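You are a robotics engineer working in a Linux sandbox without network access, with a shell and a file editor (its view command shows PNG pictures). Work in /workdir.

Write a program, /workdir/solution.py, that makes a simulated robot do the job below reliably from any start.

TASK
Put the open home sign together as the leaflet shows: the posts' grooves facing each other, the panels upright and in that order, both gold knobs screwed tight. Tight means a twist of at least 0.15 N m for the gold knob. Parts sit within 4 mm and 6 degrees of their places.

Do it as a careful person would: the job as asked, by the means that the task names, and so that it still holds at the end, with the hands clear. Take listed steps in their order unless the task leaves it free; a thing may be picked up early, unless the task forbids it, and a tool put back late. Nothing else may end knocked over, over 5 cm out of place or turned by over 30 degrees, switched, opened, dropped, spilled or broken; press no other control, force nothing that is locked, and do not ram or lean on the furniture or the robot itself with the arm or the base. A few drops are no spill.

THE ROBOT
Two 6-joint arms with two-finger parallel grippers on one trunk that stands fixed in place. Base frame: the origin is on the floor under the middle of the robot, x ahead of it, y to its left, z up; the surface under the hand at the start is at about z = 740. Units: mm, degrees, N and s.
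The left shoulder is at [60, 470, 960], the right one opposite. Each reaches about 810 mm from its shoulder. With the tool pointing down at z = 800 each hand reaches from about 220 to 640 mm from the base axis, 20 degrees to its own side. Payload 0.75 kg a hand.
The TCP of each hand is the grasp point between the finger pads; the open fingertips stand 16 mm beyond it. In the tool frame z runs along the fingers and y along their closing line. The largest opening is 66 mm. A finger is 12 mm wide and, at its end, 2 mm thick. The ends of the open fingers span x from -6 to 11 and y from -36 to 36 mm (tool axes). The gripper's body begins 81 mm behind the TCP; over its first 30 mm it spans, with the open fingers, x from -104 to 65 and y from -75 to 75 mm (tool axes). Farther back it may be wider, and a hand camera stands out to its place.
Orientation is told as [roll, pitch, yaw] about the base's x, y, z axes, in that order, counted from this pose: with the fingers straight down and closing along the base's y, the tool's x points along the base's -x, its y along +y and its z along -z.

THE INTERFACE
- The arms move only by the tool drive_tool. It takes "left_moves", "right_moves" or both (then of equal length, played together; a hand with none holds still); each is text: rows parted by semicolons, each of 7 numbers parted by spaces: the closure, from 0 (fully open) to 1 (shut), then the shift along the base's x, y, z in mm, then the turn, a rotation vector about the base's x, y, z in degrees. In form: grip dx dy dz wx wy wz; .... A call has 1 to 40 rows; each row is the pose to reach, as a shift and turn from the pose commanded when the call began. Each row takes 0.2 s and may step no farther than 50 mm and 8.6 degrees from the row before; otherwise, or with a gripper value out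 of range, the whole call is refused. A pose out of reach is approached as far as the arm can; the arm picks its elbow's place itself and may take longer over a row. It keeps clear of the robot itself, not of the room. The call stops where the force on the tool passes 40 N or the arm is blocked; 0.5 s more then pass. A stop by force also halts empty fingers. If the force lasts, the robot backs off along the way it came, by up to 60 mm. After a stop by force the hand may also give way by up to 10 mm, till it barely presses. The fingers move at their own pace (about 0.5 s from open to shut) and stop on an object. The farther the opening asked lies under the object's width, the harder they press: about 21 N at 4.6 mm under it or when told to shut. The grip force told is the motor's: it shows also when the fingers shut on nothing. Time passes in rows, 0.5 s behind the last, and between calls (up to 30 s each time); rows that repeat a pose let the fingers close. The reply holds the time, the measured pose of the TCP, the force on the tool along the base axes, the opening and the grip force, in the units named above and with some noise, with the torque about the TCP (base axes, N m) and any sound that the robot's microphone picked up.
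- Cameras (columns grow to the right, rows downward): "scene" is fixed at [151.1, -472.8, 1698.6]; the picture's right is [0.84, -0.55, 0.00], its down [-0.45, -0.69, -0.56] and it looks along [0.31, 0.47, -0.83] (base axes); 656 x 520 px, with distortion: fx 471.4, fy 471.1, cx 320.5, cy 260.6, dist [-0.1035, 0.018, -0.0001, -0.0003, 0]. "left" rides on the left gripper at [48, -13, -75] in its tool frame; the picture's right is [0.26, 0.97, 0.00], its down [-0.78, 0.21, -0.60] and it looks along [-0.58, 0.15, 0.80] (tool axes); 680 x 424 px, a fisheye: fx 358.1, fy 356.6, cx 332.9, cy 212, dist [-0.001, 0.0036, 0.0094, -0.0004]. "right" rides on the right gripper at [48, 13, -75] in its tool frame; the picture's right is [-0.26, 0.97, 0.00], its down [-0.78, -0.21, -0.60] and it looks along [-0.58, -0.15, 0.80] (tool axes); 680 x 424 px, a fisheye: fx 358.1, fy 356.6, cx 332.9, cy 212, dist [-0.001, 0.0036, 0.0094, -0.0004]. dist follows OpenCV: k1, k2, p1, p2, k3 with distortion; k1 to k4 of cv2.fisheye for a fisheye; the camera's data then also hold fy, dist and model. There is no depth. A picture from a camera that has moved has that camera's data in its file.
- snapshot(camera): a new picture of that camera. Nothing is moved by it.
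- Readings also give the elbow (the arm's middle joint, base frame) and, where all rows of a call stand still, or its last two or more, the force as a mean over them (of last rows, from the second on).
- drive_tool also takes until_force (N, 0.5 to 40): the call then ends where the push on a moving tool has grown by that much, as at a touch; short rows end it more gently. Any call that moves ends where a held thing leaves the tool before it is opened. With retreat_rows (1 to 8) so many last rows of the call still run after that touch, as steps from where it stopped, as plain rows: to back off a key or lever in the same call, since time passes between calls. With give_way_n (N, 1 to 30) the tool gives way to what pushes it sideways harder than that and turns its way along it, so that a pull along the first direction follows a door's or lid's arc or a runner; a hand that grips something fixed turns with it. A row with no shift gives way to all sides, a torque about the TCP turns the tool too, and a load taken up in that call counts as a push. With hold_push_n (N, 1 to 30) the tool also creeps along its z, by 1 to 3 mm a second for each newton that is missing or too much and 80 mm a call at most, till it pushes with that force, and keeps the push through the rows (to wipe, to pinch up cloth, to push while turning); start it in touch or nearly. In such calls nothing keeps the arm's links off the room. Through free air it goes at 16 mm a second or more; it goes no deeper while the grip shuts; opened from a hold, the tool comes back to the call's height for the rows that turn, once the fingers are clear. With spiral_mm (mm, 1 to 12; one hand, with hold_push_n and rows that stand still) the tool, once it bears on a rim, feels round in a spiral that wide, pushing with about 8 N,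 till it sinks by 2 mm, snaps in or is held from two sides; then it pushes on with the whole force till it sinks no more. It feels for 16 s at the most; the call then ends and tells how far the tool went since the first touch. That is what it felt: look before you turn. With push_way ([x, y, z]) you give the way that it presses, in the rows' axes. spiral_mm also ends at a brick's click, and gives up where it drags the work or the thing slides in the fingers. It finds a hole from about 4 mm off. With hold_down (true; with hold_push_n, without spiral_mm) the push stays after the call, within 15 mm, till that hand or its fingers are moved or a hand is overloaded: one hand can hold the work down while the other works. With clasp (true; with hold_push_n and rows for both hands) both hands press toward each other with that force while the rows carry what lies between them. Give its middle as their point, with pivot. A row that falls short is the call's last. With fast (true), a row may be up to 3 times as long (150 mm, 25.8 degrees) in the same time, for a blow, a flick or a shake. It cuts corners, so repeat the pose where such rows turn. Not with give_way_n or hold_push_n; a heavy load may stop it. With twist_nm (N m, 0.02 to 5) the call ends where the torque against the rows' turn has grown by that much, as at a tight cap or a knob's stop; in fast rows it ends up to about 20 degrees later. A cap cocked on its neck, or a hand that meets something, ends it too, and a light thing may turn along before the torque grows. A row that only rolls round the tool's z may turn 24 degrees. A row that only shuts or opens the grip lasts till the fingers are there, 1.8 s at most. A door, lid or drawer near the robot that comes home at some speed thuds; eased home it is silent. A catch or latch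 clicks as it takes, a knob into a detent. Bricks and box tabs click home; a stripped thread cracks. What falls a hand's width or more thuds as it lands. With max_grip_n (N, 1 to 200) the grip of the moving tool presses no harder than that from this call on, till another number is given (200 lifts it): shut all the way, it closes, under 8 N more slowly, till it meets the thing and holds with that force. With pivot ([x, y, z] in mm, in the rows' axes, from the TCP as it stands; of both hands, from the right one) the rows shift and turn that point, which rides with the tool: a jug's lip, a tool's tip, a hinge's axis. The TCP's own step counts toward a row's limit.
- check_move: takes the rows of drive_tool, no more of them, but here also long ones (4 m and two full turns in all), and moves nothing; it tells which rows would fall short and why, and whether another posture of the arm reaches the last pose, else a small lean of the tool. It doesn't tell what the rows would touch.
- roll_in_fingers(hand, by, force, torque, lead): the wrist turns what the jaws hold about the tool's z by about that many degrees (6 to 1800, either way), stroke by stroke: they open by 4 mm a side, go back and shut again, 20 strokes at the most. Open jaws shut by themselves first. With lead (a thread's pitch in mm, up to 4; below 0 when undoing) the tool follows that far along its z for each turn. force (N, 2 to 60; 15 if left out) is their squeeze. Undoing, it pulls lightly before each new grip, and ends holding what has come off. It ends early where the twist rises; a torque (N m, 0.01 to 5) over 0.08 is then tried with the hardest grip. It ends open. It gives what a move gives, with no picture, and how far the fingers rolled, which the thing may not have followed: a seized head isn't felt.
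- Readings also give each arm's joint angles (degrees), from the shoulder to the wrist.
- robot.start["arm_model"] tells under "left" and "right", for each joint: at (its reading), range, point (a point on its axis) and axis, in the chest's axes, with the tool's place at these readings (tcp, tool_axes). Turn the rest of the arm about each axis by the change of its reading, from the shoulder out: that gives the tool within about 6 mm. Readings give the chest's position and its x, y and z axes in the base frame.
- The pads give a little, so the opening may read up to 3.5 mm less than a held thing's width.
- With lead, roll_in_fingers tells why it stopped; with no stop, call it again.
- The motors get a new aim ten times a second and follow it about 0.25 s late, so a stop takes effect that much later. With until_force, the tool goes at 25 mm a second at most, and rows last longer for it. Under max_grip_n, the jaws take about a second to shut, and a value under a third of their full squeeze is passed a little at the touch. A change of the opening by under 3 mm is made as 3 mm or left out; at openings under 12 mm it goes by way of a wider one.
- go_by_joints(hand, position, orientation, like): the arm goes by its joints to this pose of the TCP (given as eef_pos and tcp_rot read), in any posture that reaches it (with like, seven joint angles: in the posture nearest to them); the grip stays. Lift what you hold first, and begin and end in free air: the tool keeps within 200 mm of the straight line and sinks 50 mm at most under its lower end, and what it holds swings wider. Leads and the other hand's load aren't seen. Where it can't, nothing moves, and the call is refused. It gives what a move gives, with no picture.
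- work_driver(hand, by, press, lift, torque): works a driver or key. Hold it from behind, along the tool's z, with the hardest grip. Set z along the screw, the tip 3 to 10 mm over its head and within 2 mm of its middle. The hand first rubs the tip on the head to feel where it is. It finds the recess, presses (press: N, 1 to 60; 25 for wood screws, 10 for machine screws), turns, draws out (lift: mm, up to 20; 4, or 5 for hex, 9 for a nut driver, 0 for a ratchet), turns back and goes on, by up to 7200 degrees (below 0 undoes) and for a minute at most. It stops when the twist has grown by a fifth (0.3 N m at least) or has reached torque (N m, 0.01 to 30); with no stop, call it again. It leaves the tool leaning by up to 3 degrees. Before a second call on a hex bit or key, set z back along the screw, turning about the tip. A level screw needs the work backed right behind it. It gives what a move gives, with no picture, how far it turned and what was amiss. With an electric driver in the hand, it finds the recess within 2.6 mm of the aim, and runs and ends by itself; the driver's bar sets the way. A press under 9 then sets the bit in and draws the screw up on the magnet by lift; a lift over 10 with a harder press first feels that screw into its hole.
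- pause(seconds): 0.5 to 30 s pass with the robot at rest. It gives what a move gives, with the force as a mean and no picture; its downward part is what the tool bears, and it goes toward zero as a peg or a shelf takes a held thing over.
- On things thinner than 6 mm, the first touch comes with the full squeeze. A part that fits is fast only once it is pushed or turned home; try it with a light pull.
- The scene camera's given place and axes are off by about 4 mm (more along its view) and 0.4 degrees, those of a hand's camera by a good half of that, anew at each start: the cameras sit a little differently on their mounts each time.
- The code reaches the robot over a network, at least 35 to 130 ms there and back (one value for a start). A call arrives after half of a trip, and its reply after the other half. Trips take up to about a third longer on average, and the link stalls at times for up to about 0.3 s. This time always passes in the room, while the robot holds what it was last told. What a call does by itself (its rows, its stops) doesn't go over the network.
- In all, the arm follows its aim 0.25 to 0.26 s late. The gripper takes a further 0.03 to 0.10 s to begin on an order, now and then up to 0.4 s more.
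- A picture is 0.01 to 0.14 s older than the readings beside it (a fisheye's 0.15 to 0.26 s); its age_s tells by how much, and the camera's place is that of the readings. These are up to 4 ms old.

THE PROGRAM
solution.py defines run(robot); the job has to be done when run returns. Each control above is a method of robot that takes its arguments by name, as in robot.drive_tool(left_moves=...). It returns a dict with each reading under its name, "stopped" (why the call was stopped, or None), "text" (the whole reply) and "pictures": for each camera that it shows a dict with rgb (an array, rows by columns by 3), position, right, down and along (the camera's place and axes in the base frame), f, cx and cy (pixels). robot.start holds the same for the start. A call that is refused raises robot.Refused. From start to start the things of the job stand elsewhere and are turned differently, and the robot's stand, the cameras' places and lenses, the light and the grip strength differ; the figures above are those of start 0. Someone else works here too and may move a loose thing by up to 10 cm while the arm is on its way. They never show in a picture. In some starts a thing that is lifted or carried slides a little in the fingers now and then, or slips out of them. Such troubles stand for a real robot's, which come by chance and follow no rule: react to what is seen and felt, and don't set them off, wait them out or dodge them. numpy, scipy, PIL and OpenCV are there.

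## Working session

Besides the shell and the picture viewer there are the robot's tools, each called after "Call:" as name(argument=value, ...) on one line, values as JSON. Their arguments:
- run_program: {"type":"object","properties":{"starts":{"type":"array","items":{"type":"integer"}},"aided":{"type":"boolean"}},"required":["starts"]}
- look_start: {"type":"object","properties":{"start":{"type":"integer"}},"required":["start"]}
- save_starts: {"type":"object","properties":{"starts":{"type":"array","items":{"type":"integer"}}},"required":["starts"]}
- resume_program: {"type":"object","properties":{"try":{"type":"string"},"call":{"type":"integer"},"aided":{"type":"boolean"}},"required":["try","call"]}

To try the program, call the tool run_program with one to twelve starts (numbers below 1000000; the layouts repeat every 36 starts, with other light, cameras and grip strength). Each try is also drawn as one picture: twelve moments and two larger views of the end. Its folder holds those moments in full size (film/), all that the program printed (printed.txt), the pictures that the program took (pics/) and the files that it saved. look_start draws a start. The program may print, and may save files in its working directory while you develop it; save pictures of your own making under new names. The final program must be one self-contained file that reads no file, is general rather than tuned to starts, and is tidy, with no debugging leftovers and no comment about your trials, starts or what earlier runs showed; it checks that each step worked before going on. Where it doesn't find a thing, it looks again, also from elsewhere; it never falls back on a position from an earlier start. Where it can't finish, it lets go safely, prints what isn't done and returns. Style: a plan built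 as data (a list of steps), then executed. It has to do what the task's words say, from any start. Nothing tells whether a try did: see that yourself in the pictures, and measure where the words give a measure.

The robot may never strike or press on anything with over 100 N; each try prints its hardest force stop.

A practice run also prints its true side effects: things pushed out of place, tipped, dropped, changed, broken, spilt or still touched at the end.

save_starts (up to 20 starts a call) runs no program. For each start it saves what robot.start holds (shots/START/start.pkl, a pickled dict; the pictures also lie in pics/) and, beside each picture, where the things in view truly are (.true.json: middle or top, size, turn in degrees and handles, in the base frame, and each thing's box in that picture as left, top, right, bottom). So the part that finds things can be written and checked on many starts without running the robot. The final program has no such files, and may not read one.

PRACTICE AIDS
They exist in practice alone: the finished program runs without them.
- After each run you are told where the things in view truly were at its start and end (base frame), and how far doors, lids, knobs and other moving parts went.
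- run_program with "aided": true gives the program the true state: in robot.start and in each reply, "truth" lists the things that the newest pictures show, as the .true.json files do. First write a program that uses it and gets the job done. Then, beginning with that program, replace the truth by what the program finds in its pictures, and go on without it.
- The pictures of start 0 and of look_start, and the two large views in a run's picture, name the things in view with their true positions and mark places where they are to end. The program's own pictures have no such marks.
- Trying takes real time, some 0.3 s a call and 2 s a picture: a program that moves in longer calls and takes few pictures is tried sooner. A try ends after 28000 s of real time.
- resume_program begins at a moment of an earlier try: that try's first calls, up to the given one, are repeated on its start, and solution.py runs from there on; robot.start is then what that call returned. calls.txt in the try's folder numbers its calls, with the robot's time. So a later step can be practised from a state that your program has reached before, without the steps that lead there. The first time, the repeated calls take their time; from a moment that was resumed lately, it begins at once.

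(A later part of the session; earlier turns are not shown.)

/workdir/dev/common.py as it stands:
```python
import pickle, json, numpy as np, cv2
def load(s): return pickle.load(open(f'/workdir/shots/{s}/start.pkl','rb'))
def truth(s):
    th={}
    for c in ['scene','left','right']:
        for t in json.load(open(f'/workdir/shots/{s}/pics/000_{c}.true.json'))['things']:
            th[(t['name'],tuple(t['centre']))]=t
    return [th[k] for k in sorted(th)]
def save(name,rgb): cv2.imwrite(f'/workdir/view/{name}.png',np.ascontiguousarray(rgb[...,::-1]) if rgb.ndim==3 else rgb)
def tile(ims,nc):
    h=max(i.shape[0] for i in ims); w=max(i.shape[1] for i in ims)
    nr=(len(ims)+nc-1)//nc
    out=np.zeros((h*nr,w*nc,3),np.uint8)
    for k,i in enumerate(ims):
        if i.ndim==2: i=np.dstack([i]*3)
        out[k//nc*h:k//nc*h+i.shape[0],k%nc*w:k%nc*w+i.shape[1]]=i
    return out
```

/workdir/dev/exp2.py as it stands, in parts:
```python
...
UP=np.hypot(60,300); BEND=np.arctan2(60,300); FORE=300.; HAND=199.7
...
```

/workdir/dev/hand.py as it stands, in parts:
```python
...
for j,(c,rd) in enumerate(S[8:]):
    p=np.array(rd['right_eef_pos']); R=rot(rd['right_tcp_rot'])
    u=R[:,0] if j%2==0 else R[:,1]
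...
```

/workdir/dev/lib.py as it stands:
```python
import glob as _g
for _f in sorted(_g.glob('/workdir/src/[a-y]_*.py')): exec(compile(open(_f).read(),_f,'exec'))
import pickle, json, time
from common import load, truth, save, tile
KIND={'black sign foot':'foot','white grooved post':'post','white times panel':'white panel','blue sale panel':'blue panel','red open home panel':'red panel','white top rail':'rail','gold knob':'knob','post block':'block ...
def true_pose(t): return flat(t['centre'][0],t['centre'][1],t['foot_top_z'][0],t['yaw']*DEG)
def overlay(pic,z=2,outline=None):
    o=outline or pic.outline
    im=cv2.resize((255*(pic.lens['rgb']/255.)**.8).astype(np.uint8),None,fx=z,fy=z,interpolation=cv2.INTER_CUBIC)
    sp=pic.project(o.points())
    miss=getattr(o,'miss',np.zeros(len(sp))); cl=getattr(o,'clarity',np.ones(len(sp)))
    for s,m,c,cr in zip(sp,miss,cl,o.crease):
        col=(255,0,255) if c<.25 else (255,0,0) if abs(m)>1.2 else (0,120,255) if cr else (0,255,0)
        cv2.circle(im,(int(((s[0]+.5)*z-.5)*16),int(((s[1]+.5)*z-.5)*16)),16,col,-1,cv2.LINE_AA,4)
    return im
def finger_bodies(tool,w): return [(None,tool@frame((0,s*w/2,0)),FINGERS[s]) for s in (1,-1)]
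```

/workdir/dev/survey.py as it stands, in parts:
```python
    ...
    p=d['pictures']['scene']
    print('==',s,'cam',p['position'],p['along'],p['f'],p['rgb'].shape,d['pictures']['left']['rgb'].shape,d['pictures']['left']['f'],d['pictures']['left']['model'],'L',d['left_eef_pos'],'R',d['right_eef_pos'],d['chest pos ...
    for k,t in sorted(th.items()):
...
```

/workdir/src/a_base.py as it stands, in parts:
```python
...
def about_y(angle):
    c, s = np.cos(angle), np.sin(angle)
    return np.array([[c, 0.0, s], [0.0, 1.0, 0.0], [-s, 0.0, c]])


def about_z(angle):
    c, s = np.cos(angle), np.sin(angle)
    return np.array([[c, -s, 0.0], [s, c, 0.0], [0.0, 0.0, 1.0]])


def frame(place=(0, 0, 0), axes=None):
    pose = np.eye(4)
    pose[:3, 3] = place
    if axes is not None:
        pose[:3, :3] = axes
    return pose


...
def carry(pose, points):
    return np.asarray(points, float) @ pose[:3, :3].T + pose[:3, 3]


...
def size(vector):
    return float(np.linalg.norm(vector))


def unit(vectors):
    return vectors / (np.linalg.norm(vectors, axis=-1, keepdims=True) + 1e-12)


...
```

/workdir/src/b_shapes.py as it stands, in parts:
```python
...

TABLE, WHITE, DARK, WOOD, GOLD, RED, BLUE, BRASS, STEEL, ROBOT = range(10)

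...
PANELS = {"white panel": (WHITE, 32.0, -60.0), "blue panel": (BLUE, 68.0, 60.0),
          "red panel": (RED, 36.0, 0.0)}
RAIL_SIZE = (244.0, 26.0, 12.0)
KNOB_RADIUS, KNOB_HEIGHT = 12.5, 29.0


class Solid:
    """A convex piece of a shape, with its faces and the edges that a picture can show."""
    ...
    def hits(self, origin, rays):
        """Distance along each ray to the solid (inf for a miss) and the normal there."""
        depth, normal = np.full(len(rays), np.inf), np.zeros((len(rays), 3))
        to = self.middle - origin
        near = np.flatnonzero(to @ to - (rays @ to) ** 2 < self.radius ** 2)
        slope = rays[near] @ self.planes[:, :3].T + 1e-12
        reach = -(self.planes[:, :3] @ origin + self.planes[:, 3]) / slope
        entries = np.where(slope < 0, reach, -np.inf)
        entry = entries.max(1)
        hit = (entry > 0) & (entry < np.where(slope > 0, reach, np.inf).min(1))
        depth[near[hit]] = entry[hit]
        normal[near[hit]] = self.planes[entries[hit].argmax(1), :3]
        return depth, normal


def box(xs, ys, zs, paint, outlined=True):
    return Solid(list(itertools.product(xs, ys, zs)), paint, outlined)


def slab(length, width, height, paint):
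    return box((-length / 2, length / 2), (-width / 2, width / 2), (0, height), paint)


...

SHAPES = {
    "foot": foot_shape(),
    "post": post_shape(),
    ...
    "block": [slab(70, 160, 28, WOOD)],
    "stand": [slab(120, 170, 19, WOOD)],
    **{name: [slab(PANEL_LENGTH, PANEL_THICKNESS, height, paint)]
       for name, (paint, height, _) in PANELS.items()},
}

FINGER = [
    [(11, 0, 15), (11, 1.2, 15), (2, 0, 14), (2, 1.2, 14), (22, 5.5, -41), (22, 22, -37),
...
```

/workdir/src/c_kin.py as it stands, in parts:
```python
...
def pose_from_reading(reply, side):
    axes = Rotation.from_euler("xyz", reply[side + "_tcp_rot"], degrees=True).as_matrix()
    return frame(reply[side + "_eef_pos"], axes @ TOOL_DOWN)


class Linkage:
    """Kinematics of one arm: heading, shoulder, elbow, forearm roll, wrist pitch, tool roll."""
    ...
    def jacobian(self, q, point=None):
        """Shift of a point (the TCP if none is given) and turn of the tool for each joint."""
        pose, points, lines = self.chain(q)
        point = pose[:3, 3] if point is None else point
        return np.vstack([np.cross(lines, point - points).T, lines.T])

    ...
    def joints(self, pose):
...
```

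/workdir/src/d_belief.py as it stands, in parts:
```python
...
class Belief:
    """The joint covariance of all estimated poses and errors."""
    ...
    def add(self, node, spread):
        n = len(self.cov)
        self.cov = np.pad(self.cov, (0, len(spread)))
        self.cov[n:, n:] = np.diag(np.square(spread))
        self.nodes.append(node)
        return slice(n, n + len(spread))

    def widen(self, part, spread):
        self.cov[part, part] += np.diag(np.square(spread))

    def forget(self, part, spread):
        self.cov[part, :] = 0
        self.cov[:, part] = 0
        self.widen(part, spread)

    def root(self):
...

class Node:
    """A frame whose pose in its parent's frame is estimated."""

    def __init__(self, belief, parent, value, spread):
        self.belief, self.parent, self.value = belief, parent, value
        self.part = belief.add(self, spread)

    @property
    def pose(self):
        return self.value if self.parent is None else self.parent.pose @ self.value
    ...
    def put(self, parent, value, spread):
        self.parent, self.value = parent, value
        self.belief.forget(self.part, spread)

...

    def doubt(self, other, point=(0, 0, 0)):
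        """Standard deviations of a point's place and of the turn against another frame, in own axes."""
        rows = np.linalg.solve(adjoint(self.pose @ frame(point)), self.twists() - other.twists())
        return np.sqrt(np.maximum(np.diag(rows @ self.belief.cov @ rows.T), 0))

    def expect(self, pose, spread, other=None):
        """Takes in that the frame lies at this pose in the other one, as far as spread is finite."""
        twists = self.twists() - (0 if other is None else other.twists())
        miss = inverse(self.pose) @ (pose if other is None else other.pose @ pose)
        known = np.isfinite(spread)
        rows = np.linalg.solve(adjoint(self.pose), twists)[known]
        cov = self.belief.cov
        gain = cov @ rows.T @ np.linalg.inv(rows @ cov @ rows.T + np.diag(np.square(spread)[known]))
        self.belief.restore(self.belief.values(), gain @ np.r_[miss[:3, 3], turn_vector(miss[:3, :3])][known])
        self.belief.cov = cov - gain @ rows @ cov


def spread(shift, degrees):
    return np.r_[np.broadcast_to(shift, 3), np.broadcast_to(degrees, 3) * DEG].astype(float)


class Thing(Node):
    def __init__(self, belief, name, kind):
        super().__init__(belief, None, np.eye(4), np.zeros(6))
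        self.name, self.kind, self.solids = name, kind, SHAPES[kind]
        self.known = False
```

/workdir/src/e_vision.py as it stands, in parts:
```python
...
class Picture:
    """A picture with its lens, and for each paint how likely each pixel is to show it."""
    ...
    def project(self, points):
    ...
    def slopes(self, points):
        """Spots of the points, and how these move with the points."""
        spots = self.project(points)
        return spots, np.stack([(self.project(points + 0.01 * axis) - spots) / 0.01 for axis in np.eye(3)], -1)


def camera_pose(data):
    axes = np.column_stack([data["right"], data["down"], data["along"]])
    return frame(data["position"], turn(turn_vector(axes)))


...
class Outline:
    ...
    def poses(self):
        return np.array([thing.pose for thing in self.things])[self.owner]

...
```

```bash
cd /workdir/dev; cat > t5.py <<'E'
from lib import *
np.set_printoptions(precision=3,suppress=True,linewidth=220,floatmode='fixed',sign=' ')
for runs in (['010_start7','011_start7'],['010_start24']):
  D=[]
  for r in runs:
    st,out=pickle.load(open(f'../runs/{r}/log.pkl','rb'))
    for sd in SIDES:
        lk=Linkage(st,sd)
        for c,o,h in out:
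            q=lk.joints(pose_from_reading(o,sd)); J=lk.jacobian(q)
            D.append((c[sd]-q,J.T@np.r_[np.array(o[sd+'_contact_force'])/1000,o[sd+'_torque']],lk.sag(q)))
  e,T,tau=(np.array(a) for a in zip(*D))
  for j in range(6):
    A=np.c_[e[:,j]*0+1,e[:,j]/DEG,tau[:,j]] if j in (1,2) else np.c_[e[:,j]*0+1,e[:,j]/DEG]
    x=np.linalg.lstsq(A,T[:,j],rcond=None)[0]
    print(j,x,'sd %.2f of %.2f'%(np.std(T[:,j]-A@x),np.std(T[:,j])))
E
python t5.py
```

```text
0 [-0.043 -0.699] sd 0.22 of 0.24
1 [ 0.024 -0.037  0.045] sd 1.12 of 1.12
2 [ 0.602 -6.859 -0.885] sd 2.17 of 2.99
3 [-0.005 -0.450] sd 0.13 of 0.16
4 [-0.464 -4.450] sd 1.86 of 2.19
5 [-0.002 -0.047] sd 0.04 of 0.04
0 [-0.007 -0.450] sd 0.23 of 0.24
1 [-0.066 -0.601 -0.014] sd 0.98 of 1.04
2 [ 0.337 -4.026 -0.558] sd 1.90 of 2.25
3 [ 0.003 -0.401] sd 0.13 of 0.15
4 [-0.438 -1.289] sd 1.57 of 1.60
5 [-0.004 -0.040] sd 0.05 of 0.05
```

```bash
cd /workdir/dev; cat > t7.py <<'E'
from lib import *
ims=[]
for s in (0,7,19,24,12,30):
    T=[t for t in truth(s) if 'leaflet' in t['name']]
    if not T: print(s,'none'); continue
    t=T[0]; print(t); d=load(s)['pictures']['scene']
    B=Belief(); pic=Picture(d,Node(B,None,camera_pose(d),np.zeros(6)))
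    im=cv2.resize(d['rgb'],None,fx=1,fy=1).copy(); P=true_pose(t)
    for b,c in ((96.5,(255,0,0)),(40,(0,255,0)),(0,(0,0,255))):
        sp=pic.project(carry(P,[(-210,-96.5,0),(210,-96.5,0),(210,b,265),(-210,b,265)]))
        cv2.polylines(im,[(sp*16).astype(np.int32)],True,c,1,cv2.LINE_AA,4)
    ims.append(im)
save('a0',tile(ims[:4],2))
E
python t7.py
```

```text
0 none
7 none
19 none
24 none
12 none
30 noneTraceback (most recent call last):
  File "/workdir/dev/t7.py", line 13, in <module>
    save('a0',tile(ims[:4],2))
              ~~~~^^^^^^^^^^^
  File "/workdir/dev/common.py", line 11, in tile
    h=max(i.shape[0] for i in ims); w=max(i.shape[1] for i in ims)
ValueError: max() iterable argument is empty
```

View /workdir/view/a0.png

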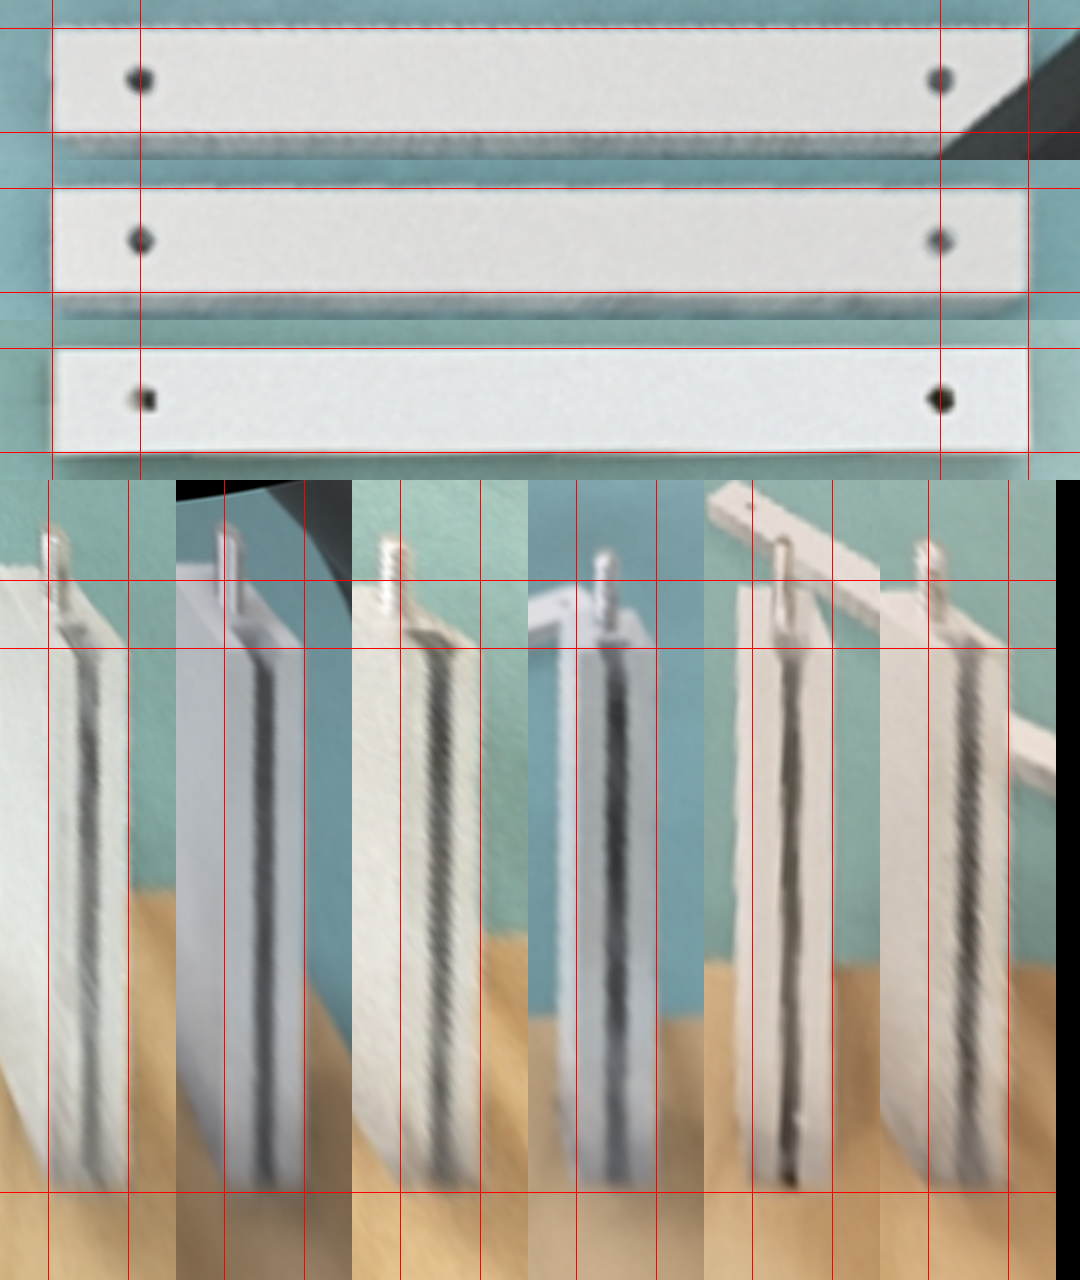

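```bash
cd /workdir/dev; cat > t7.py <<'E'
from lib import *
ims=[]
for s in (7,24,33):
    L=pickle.load(open(f'../runs/008_start{s}/log.pkl','rb'))
    T=[t for n,k,o in L for t in (o.get('truth') or []) if 'leaflet' in t['name']]
    if not T: print(s,'none'); continue
    t=T[0]; print(t); d=[o for n,k,o in L if n=='snapshot' and k['camera']=='scene'][0]['pictures']['scene']
    B=Belief(); pic=Picture(d,Node(B,None,camera_pose(d),np.zeros(6)))
    im=cv2.resize(d['rgb'],None,fx=1,fy=1).copy(); P=true_pose(t)
    for b,c in ((96.5,(255,0,0)),(40,(0,255,0)),(0,(0,0,255))):
        sp=pic.project(carry(P,[(-210,-96.5,0),(210,-96.5,0),(210,b,265),(-210,b,265)]))
        cv2.polylines(im,[(sp*16).astype(np.int32)],True,c,1,cv2.LINE_AA,4)
    ims.append(im)
save('a0',tile(ims[:4],2))
E
python t7.py
```

```text
{'name': 'sign leaflet', 'centre': [754.0, 31.0, 873.0], 'size': [420.0, 193.0, 265.0], 'yaw': -91.0, 'tilt': 0, 'foot_top_z': [740.0, 1005.0]}
{'name': 'sign leaflet', 'centre': [812.0, -209.0, 873.0], 'size': [420.0, 193.0, 265.0], 'yaw': -82.0, 'tilt': 0, 'foot_top_z': [740.0, 1005.0]}
{'name': 'sign leaflet', 'centre': [782.0, -104.0, 873.0], 'size': [420.0, 193.0, 265.0], 'yaw': -100.0, 'tilt': 0, 'foot_top_z': [740.0, 1005.0]}
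```

View /workdir/view/a0.png

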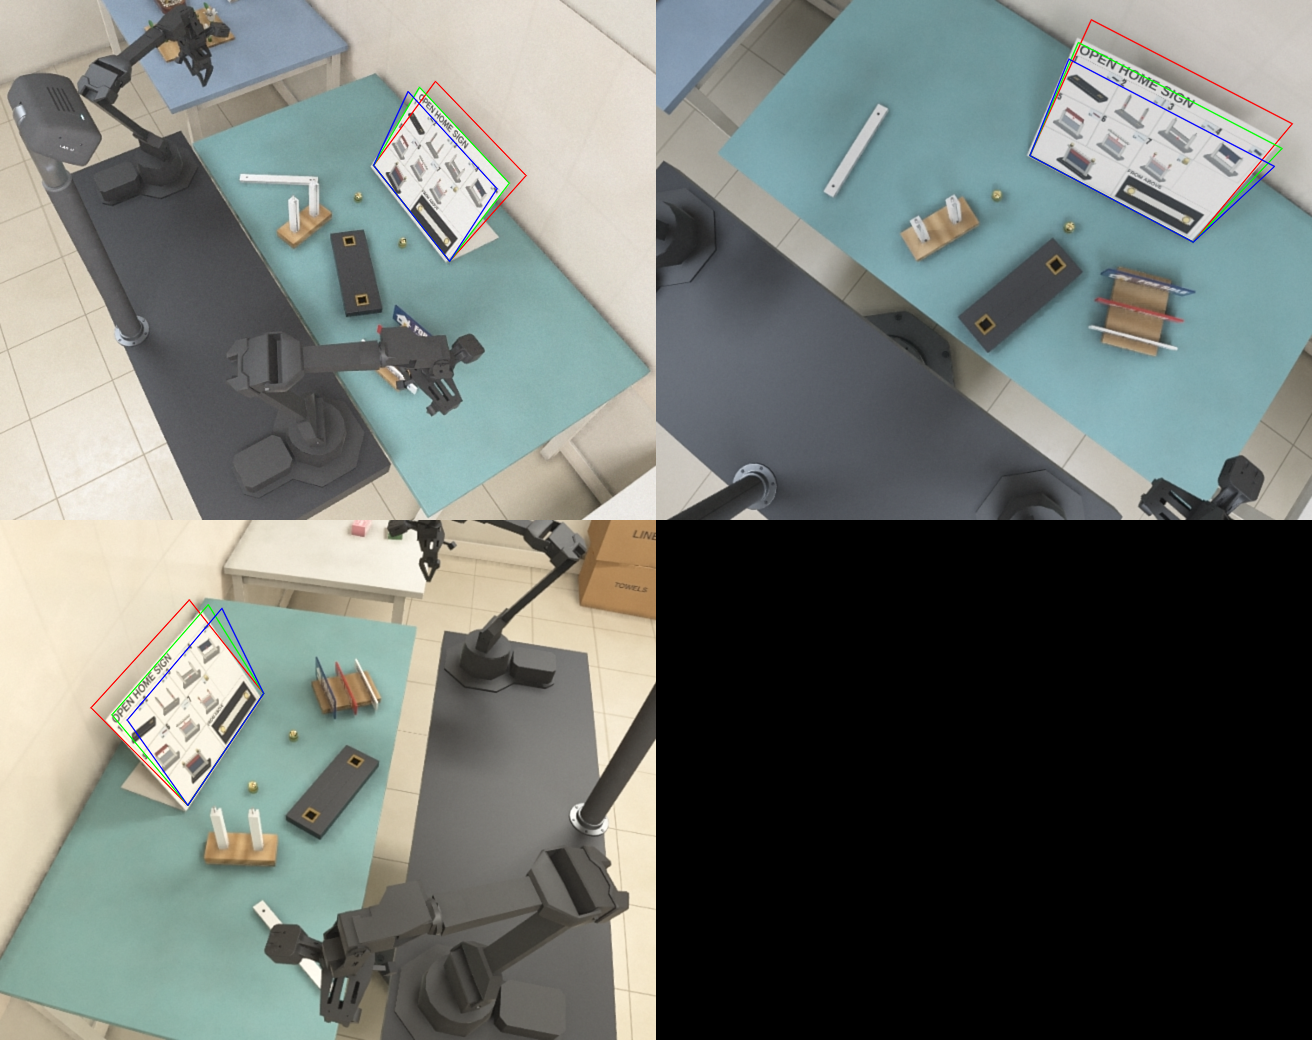

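```bash
cd /workdir; cat > src/c_kin.py <<'E'
# ---------------------------------------------------------------- arm geometry

TOOL_DOWN = np.diag([-1.0, 1.0, -1.0])


def pose_from_reading(reply, side):
    axes = Rotation.from_euler("xyz", reply[side + "_tcp_rot"], degrees=True).as_matrix()
    return frame(reply[side + "_eef_pos"], axes @ TOOL_DOWN)


class Linkage:
    """Kinematics of one arm: heading, shoulder, elbow, forearm roll, wrist pitch, tool roll."""

    LOW = np.array([-150, -90, 16, -140, 14, -168]) * DEG
    HIGH = np.array([150, 66, 160, 140, 121, 168]) * DEG

    def __init__(self, start, side):
        model = start["arm_model"][side]
        shoulder, elbow, wrist = (np.array(model["point"][k]) for k in (1, 3, 5))
        self.shoulder = shoulder + start["chest position"]
        self.upper, self.fore = size(elbow - shoulder), size(wrist - elbow)
        self.hand = size(model["tcp"] - wrist)
        outward = unit((wrist - shoulder) * (1, 1, 0))
        self.bend = np.arctan2((elbow - shoulder) @ outward, (elbow - shoulder)[2]) - model["at"][1] * DEG

    def links(self, q):
        """Frames of the upper arm, the forearm, the wrist and the tool; z runs along each."""
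        upper = frame(self.shoulder, about_z(q[0]) @ about_y(q[1] + self.bend))
        fore = upper @ frame(UP * self.upper, about_y(q[2] - self.bend))
        wrist = fore @ frame(UP * self.fore, about_z(q[3]) @ about_y(q[4]))
        return upper, fore, wrist, wrist @ frame(UP * self.hand, about_z(q[5]))

    def pose(self, q):
        return self.links(q)[3]

    def axes(self, q):
        """A point on each joint's axis, and these axes."""
        upper, fore, wrist, _ = (link[:3].T for link in self.links(q))
        return (np.array([upper[3], upper[3], fore[3], wrist[3], wrist[3], wrist[3]]),
                np.array([UP, upper[1], fore[1], fore[2], wrist[1], wrist[2]]))

    def span(self, poses):
        """Distance from the shoulder to the wrist."""
        return np.linalg.norm(poses[..., :3, 3] - poses[..., :3, 2] * self.hand - self.shoulder, axis=-1)

    def joints(self, poses):
        x, y, z = np.moveaxis(poses[..., :3, 3] - poses[..., :3, 2] * self.hand - self.shoulder, -1, 0)
        cosine = (x * x + y * y + z * z - self.upper ** 2 - self.fore ** 2) / (2 * self.upper * self.fore)
        heading, elbow = np.arctan2(y, x), np.arccos(np.clip(cosine, -1, 1))
        upper = np.arctan2(np.hypot(x, y), z) - np.arctan2(
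            self.fore * np.sin(elbow), self.upper + self.fore * np.cos(elbow))
        ahead, left, up = np.moveaxis(poses[..., :3, :3], (-2, -1), (0, 1))
        out, aside = np.cos(heading) * ahead + np.sin(heading) * left, np.cos(heading) * left - np.sin(heading) * ahead
        c, s = np.cos(upper + elbow), np.sin(upper + elbow)
        under, along = c * out - s * up, s * out + c * up
        return np.stack([heading, upper - self.bend, elbow + self.bend, np.arctan2(aside[2], under[2]),
                         np.arccos(np.clip(along[2], -1, 1)), np.arctan2(along[1], -along[0])], -1)

    def allows(self, q, margin=0.0):
        return ((q > self.LOW + margin) & (q < self.HIGH - margin)).all(-1)

    def load(self, q):
        """Torque on each joint (N m) from the weight of the links beyond it."""
        points, lines = self.axes(q)
        weights = [((points[1] + points[2]) / 2, 8.0, 2), ((points[2] + points[3]) / 2, 9.0, 3),
                   (points[5] + lines[5] * 80, 8.0, 6)]
        torque = np.zeros(6)
        for place, weight, joints in weights:
            lever = (place - points[:joints]) * weight / 1000
            torque[:joints] += lever[:, 0] * lines[:joints, 1] - lever[:, 1] * lines[:joints, 0]
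        return torque


E
python - <<'E'
p='/workdir/src/d_belief.py'; s=open(p).read()
s=s.replace('''    def forget(self, part, spread):
        self.cov[part, :] = 0
        self.cov[:, part] = 0
        self.widen(part, spread)
''','''    def fade(self, part, kept, spread):
        """Keeps that share of what is known about the part, and fills up towards spread."""
        self.cov[part, :] *= kept
        self.cov[:, part] *= kept
        self.widen(part, spread * np.sqrt(1 - kept ** 2))
''')
s=s.replace("self.belief.forget(self.part, spread)","self.belief.fade(self.part, 0.0, spread)")
s=s.replace('''class Node:
''','''class Numbers:
    """Some plain numbers that are estimated."""

    def __init__(self, belief, spread):
        self.value, self.part = np.zeros(len(spread)), belief.add(self, spread)

    def absorb(self, change):
        self.value = self.value + change


class Node:
''')
s=s[:s.index("    def doubt(self")]+'''    def slopes(self, other, points):
        """How these points of the frame move against the other frame with each estimated quantity."""
        twists = self.twists() - other.twists()
        return np.vstack([twists[:3] + np.cross(twists[3:].T, point).T for point in carry(self.pose, points)])

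'''+s[s.index("    def expect(self"):s.index("class Thing")]+'''class Thing(Node):
    """A part, or something else on the table. Its parent is what holds it."""

    def __init__(self, belief, name, kind):
        super().__init__(belief, None, np.eye(4), np.zeros(6))
        self.name, self.kind, self.solids = name, kind, SHAPES[kind]
        self.hull = HULLS[kind]
        self.known = False

    def __repr__(self):
        return self.name


'''
open(p,'w').write(s)

p='/workdir/src/b_shapes.py'; s=open(p).read()
s=s.replace("STEEL, ROBOT = range(10)","STEEL, ROBOT, PAPER, ROOM = range(12)")
s=s.replace('''KNOB_RADIUS, KNOB_HEIGHT = 12.5, 29.0
''','''KNOB_RADIUS, KNOB_HEIGHT = 12.5, 29.0
LEAFLET_WIDTH, LEAFLET_HEIGHT, LEAFLET_LEAN, LEAFLET_DEPTH = 420.0, 265.0, 141.0, 193.0
''')
s=s.replace('''        return depth, normal


def box''','''        return depth, normal

    def distance(self, points):
        """A lower bound of the points' distance from the solid, below 0 inside it."""
        return (points @ self.planes[:, :3].T + self.planes[:, 3]).max(-1)


def box''')
s=s.replace('''    "stand": [slab(120, 170, 19, WOOD)],
''','''    "stand": [slab(120, 170, 19, WOOD)],
    "leaflet": leaflet_shape(),
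''')
s=s.replace('''SHAPES = {
''','''def leaflet_shape():
    profile = [(0, 0), (LEAFLET_LEAN, LEAFLET_HEIGHT), (LEAFLET_DEPTH, 0)]
    return [Solid([(x * LEAFLET_WIDTH / 2, y, z) for x in (-1, 1) for y, z in profile], PAPER, False)]


def hull_of(solids):
    """The box around some solids."""
    points = np.vstack([solid.points for solid in solids])
    return box(*zip(points.min(0), points.max(0)), ROBOT, False)


def skin(solids, spacing):
    """Points all over the solids' surfaces."""
    points = []
    for solid in solids:
        for corners in solid.points[ConvexHull(solid.points).simplices]:
            count = int(np.linalg.norm(corners - np.roll(corners, 1, 0), axis=1).max() / spacing * 2) + 1
            shares = np.array([(i, j, count - i - j) for i in range(count + 1) for j in range(count + 1 - i)])
            points.append(shares @ corners / count)
    points = np.vstack([solid.points for solid in solids] + points)
    return points[np.unique(np.round(points / spacing), axis=0, return_index=True)[1]]


SHAPES = {
''')
s=s[:s.index("FINGER = [")]+'''HULLS = {kind: solids[0] if kind == "leaflet" else hull_of(solids) for kind, solids in SHAPES.items()}
SKINS = {kind: skin([hull], 10) for kind, hull in HULLS.items() if kind != "leaflet"}

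FULL_OPENING = 66.0
PAD = np.array([5.0, 0.0, 7.0])
FINGER = [
    [(12, 0, 14), (12, 1.8, 14), (2, 0, 13), (2, 1.8, 13), (23, 5.5, -41), (23, 23, -37),
     (-26, 5.5, -45), (-26, 23, -45), (19, 17, -16), (-15, 17, -20)],
    [(x, y, z) for x, z in [(22, -40), (28, -44), (30, -51), (28, -58), (22, -62), (21, -85),
                            (-22, -85), (-30, -52), (-25, -42)] for y in (6.5, 26.5)],
]
FINGERS = {sign: [Solid(np.multiply(part, (1, sign, 1)), ROBOT, False) for part in FINGER] for sign in (1, -1)}
FINGER_SKINS = {sign: skin(solids, 12) for sign, solids in FINGERS.items()}
HAND = [box((-24, 24), (-77, 77), (-104, -78), ROBOT, False),
        box((-42, 30), (-34, 34), (-235, -100), ROBOT, False),
        box((-108, -40), (-28, 28), (-142, -98), ROBOT, False),
        box((24, 65), (-26, 26), (-100, -72), ROBOT, False)]
UPPER_ARM = [box((-85, 45), (-50, 50), (-40, 345), ROBOT, False)]
FOREARM = [box((-32, 32), (-45, 45), (-30, 330), ROBOT, False)]
ARM_SKINS = skin(UPPER_ARM, 45), skin(FOREARM, 20), skin(HAND, 15)


'''
s=s.replace("    for name, (paint, height, _) in PANELS.items()},\n}\n\nHULLS","    for name, (paint, height, _) in PANELS.items()},\n}\nHULLS")
open(p,'w').write(s)
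E
cd dev; python - <<'E'
from lib import *
print([len(a) for a in ARM_SKINS],len(FINGER_SKINS[1]),{k:len(v) for k,v in SKINS.items()})
st=load(3); lk=Linkage(st,'left'); T=pose_from_reading(st,'left'); q=lk.joints(T); print(q/DEG,lk.bend/DEG,gap(T,lk.pose(q)),lk.load(q), lk.joints(np.array([T,T]))/DEG)
E
```

```text
[104, 322, 395] 90 {'foot': 714, 'post': 154, 'rail': 150, 'knob': 34, 'block': 402, 'stand': 498, 'white panel': 76, 'blue panel': 152, 'red panel': 95}
[-3.78955069e+01  1.32161282e+01  8.62830929e+01 -3.27393289e-02
  8.13603964e+01 -3.76872917e+01] 11.226345334154054 [-5.68434189e-14  0.00000000e+00 -3.41060513e-13  1.85942942e-17
  5.22285992e-17 -3.79404211e-17] [ 0.00000000e+00  6.34608254e+00  3.68872873e+00  3.56594439e-04
 -9.60167558e-03 -1.38235777e-18] [[-3.78955069e+01  1.32161282e+01  8.62830929e+01 -3.27393289e-02
   8.13603964e+01 -3.76872917e+01]
 [-3.78955069e+01  1.32161282e+01  8.62830929e+01 -3.27393289e-02
   8.13603964e+01 -3.76872917e+01]]
```

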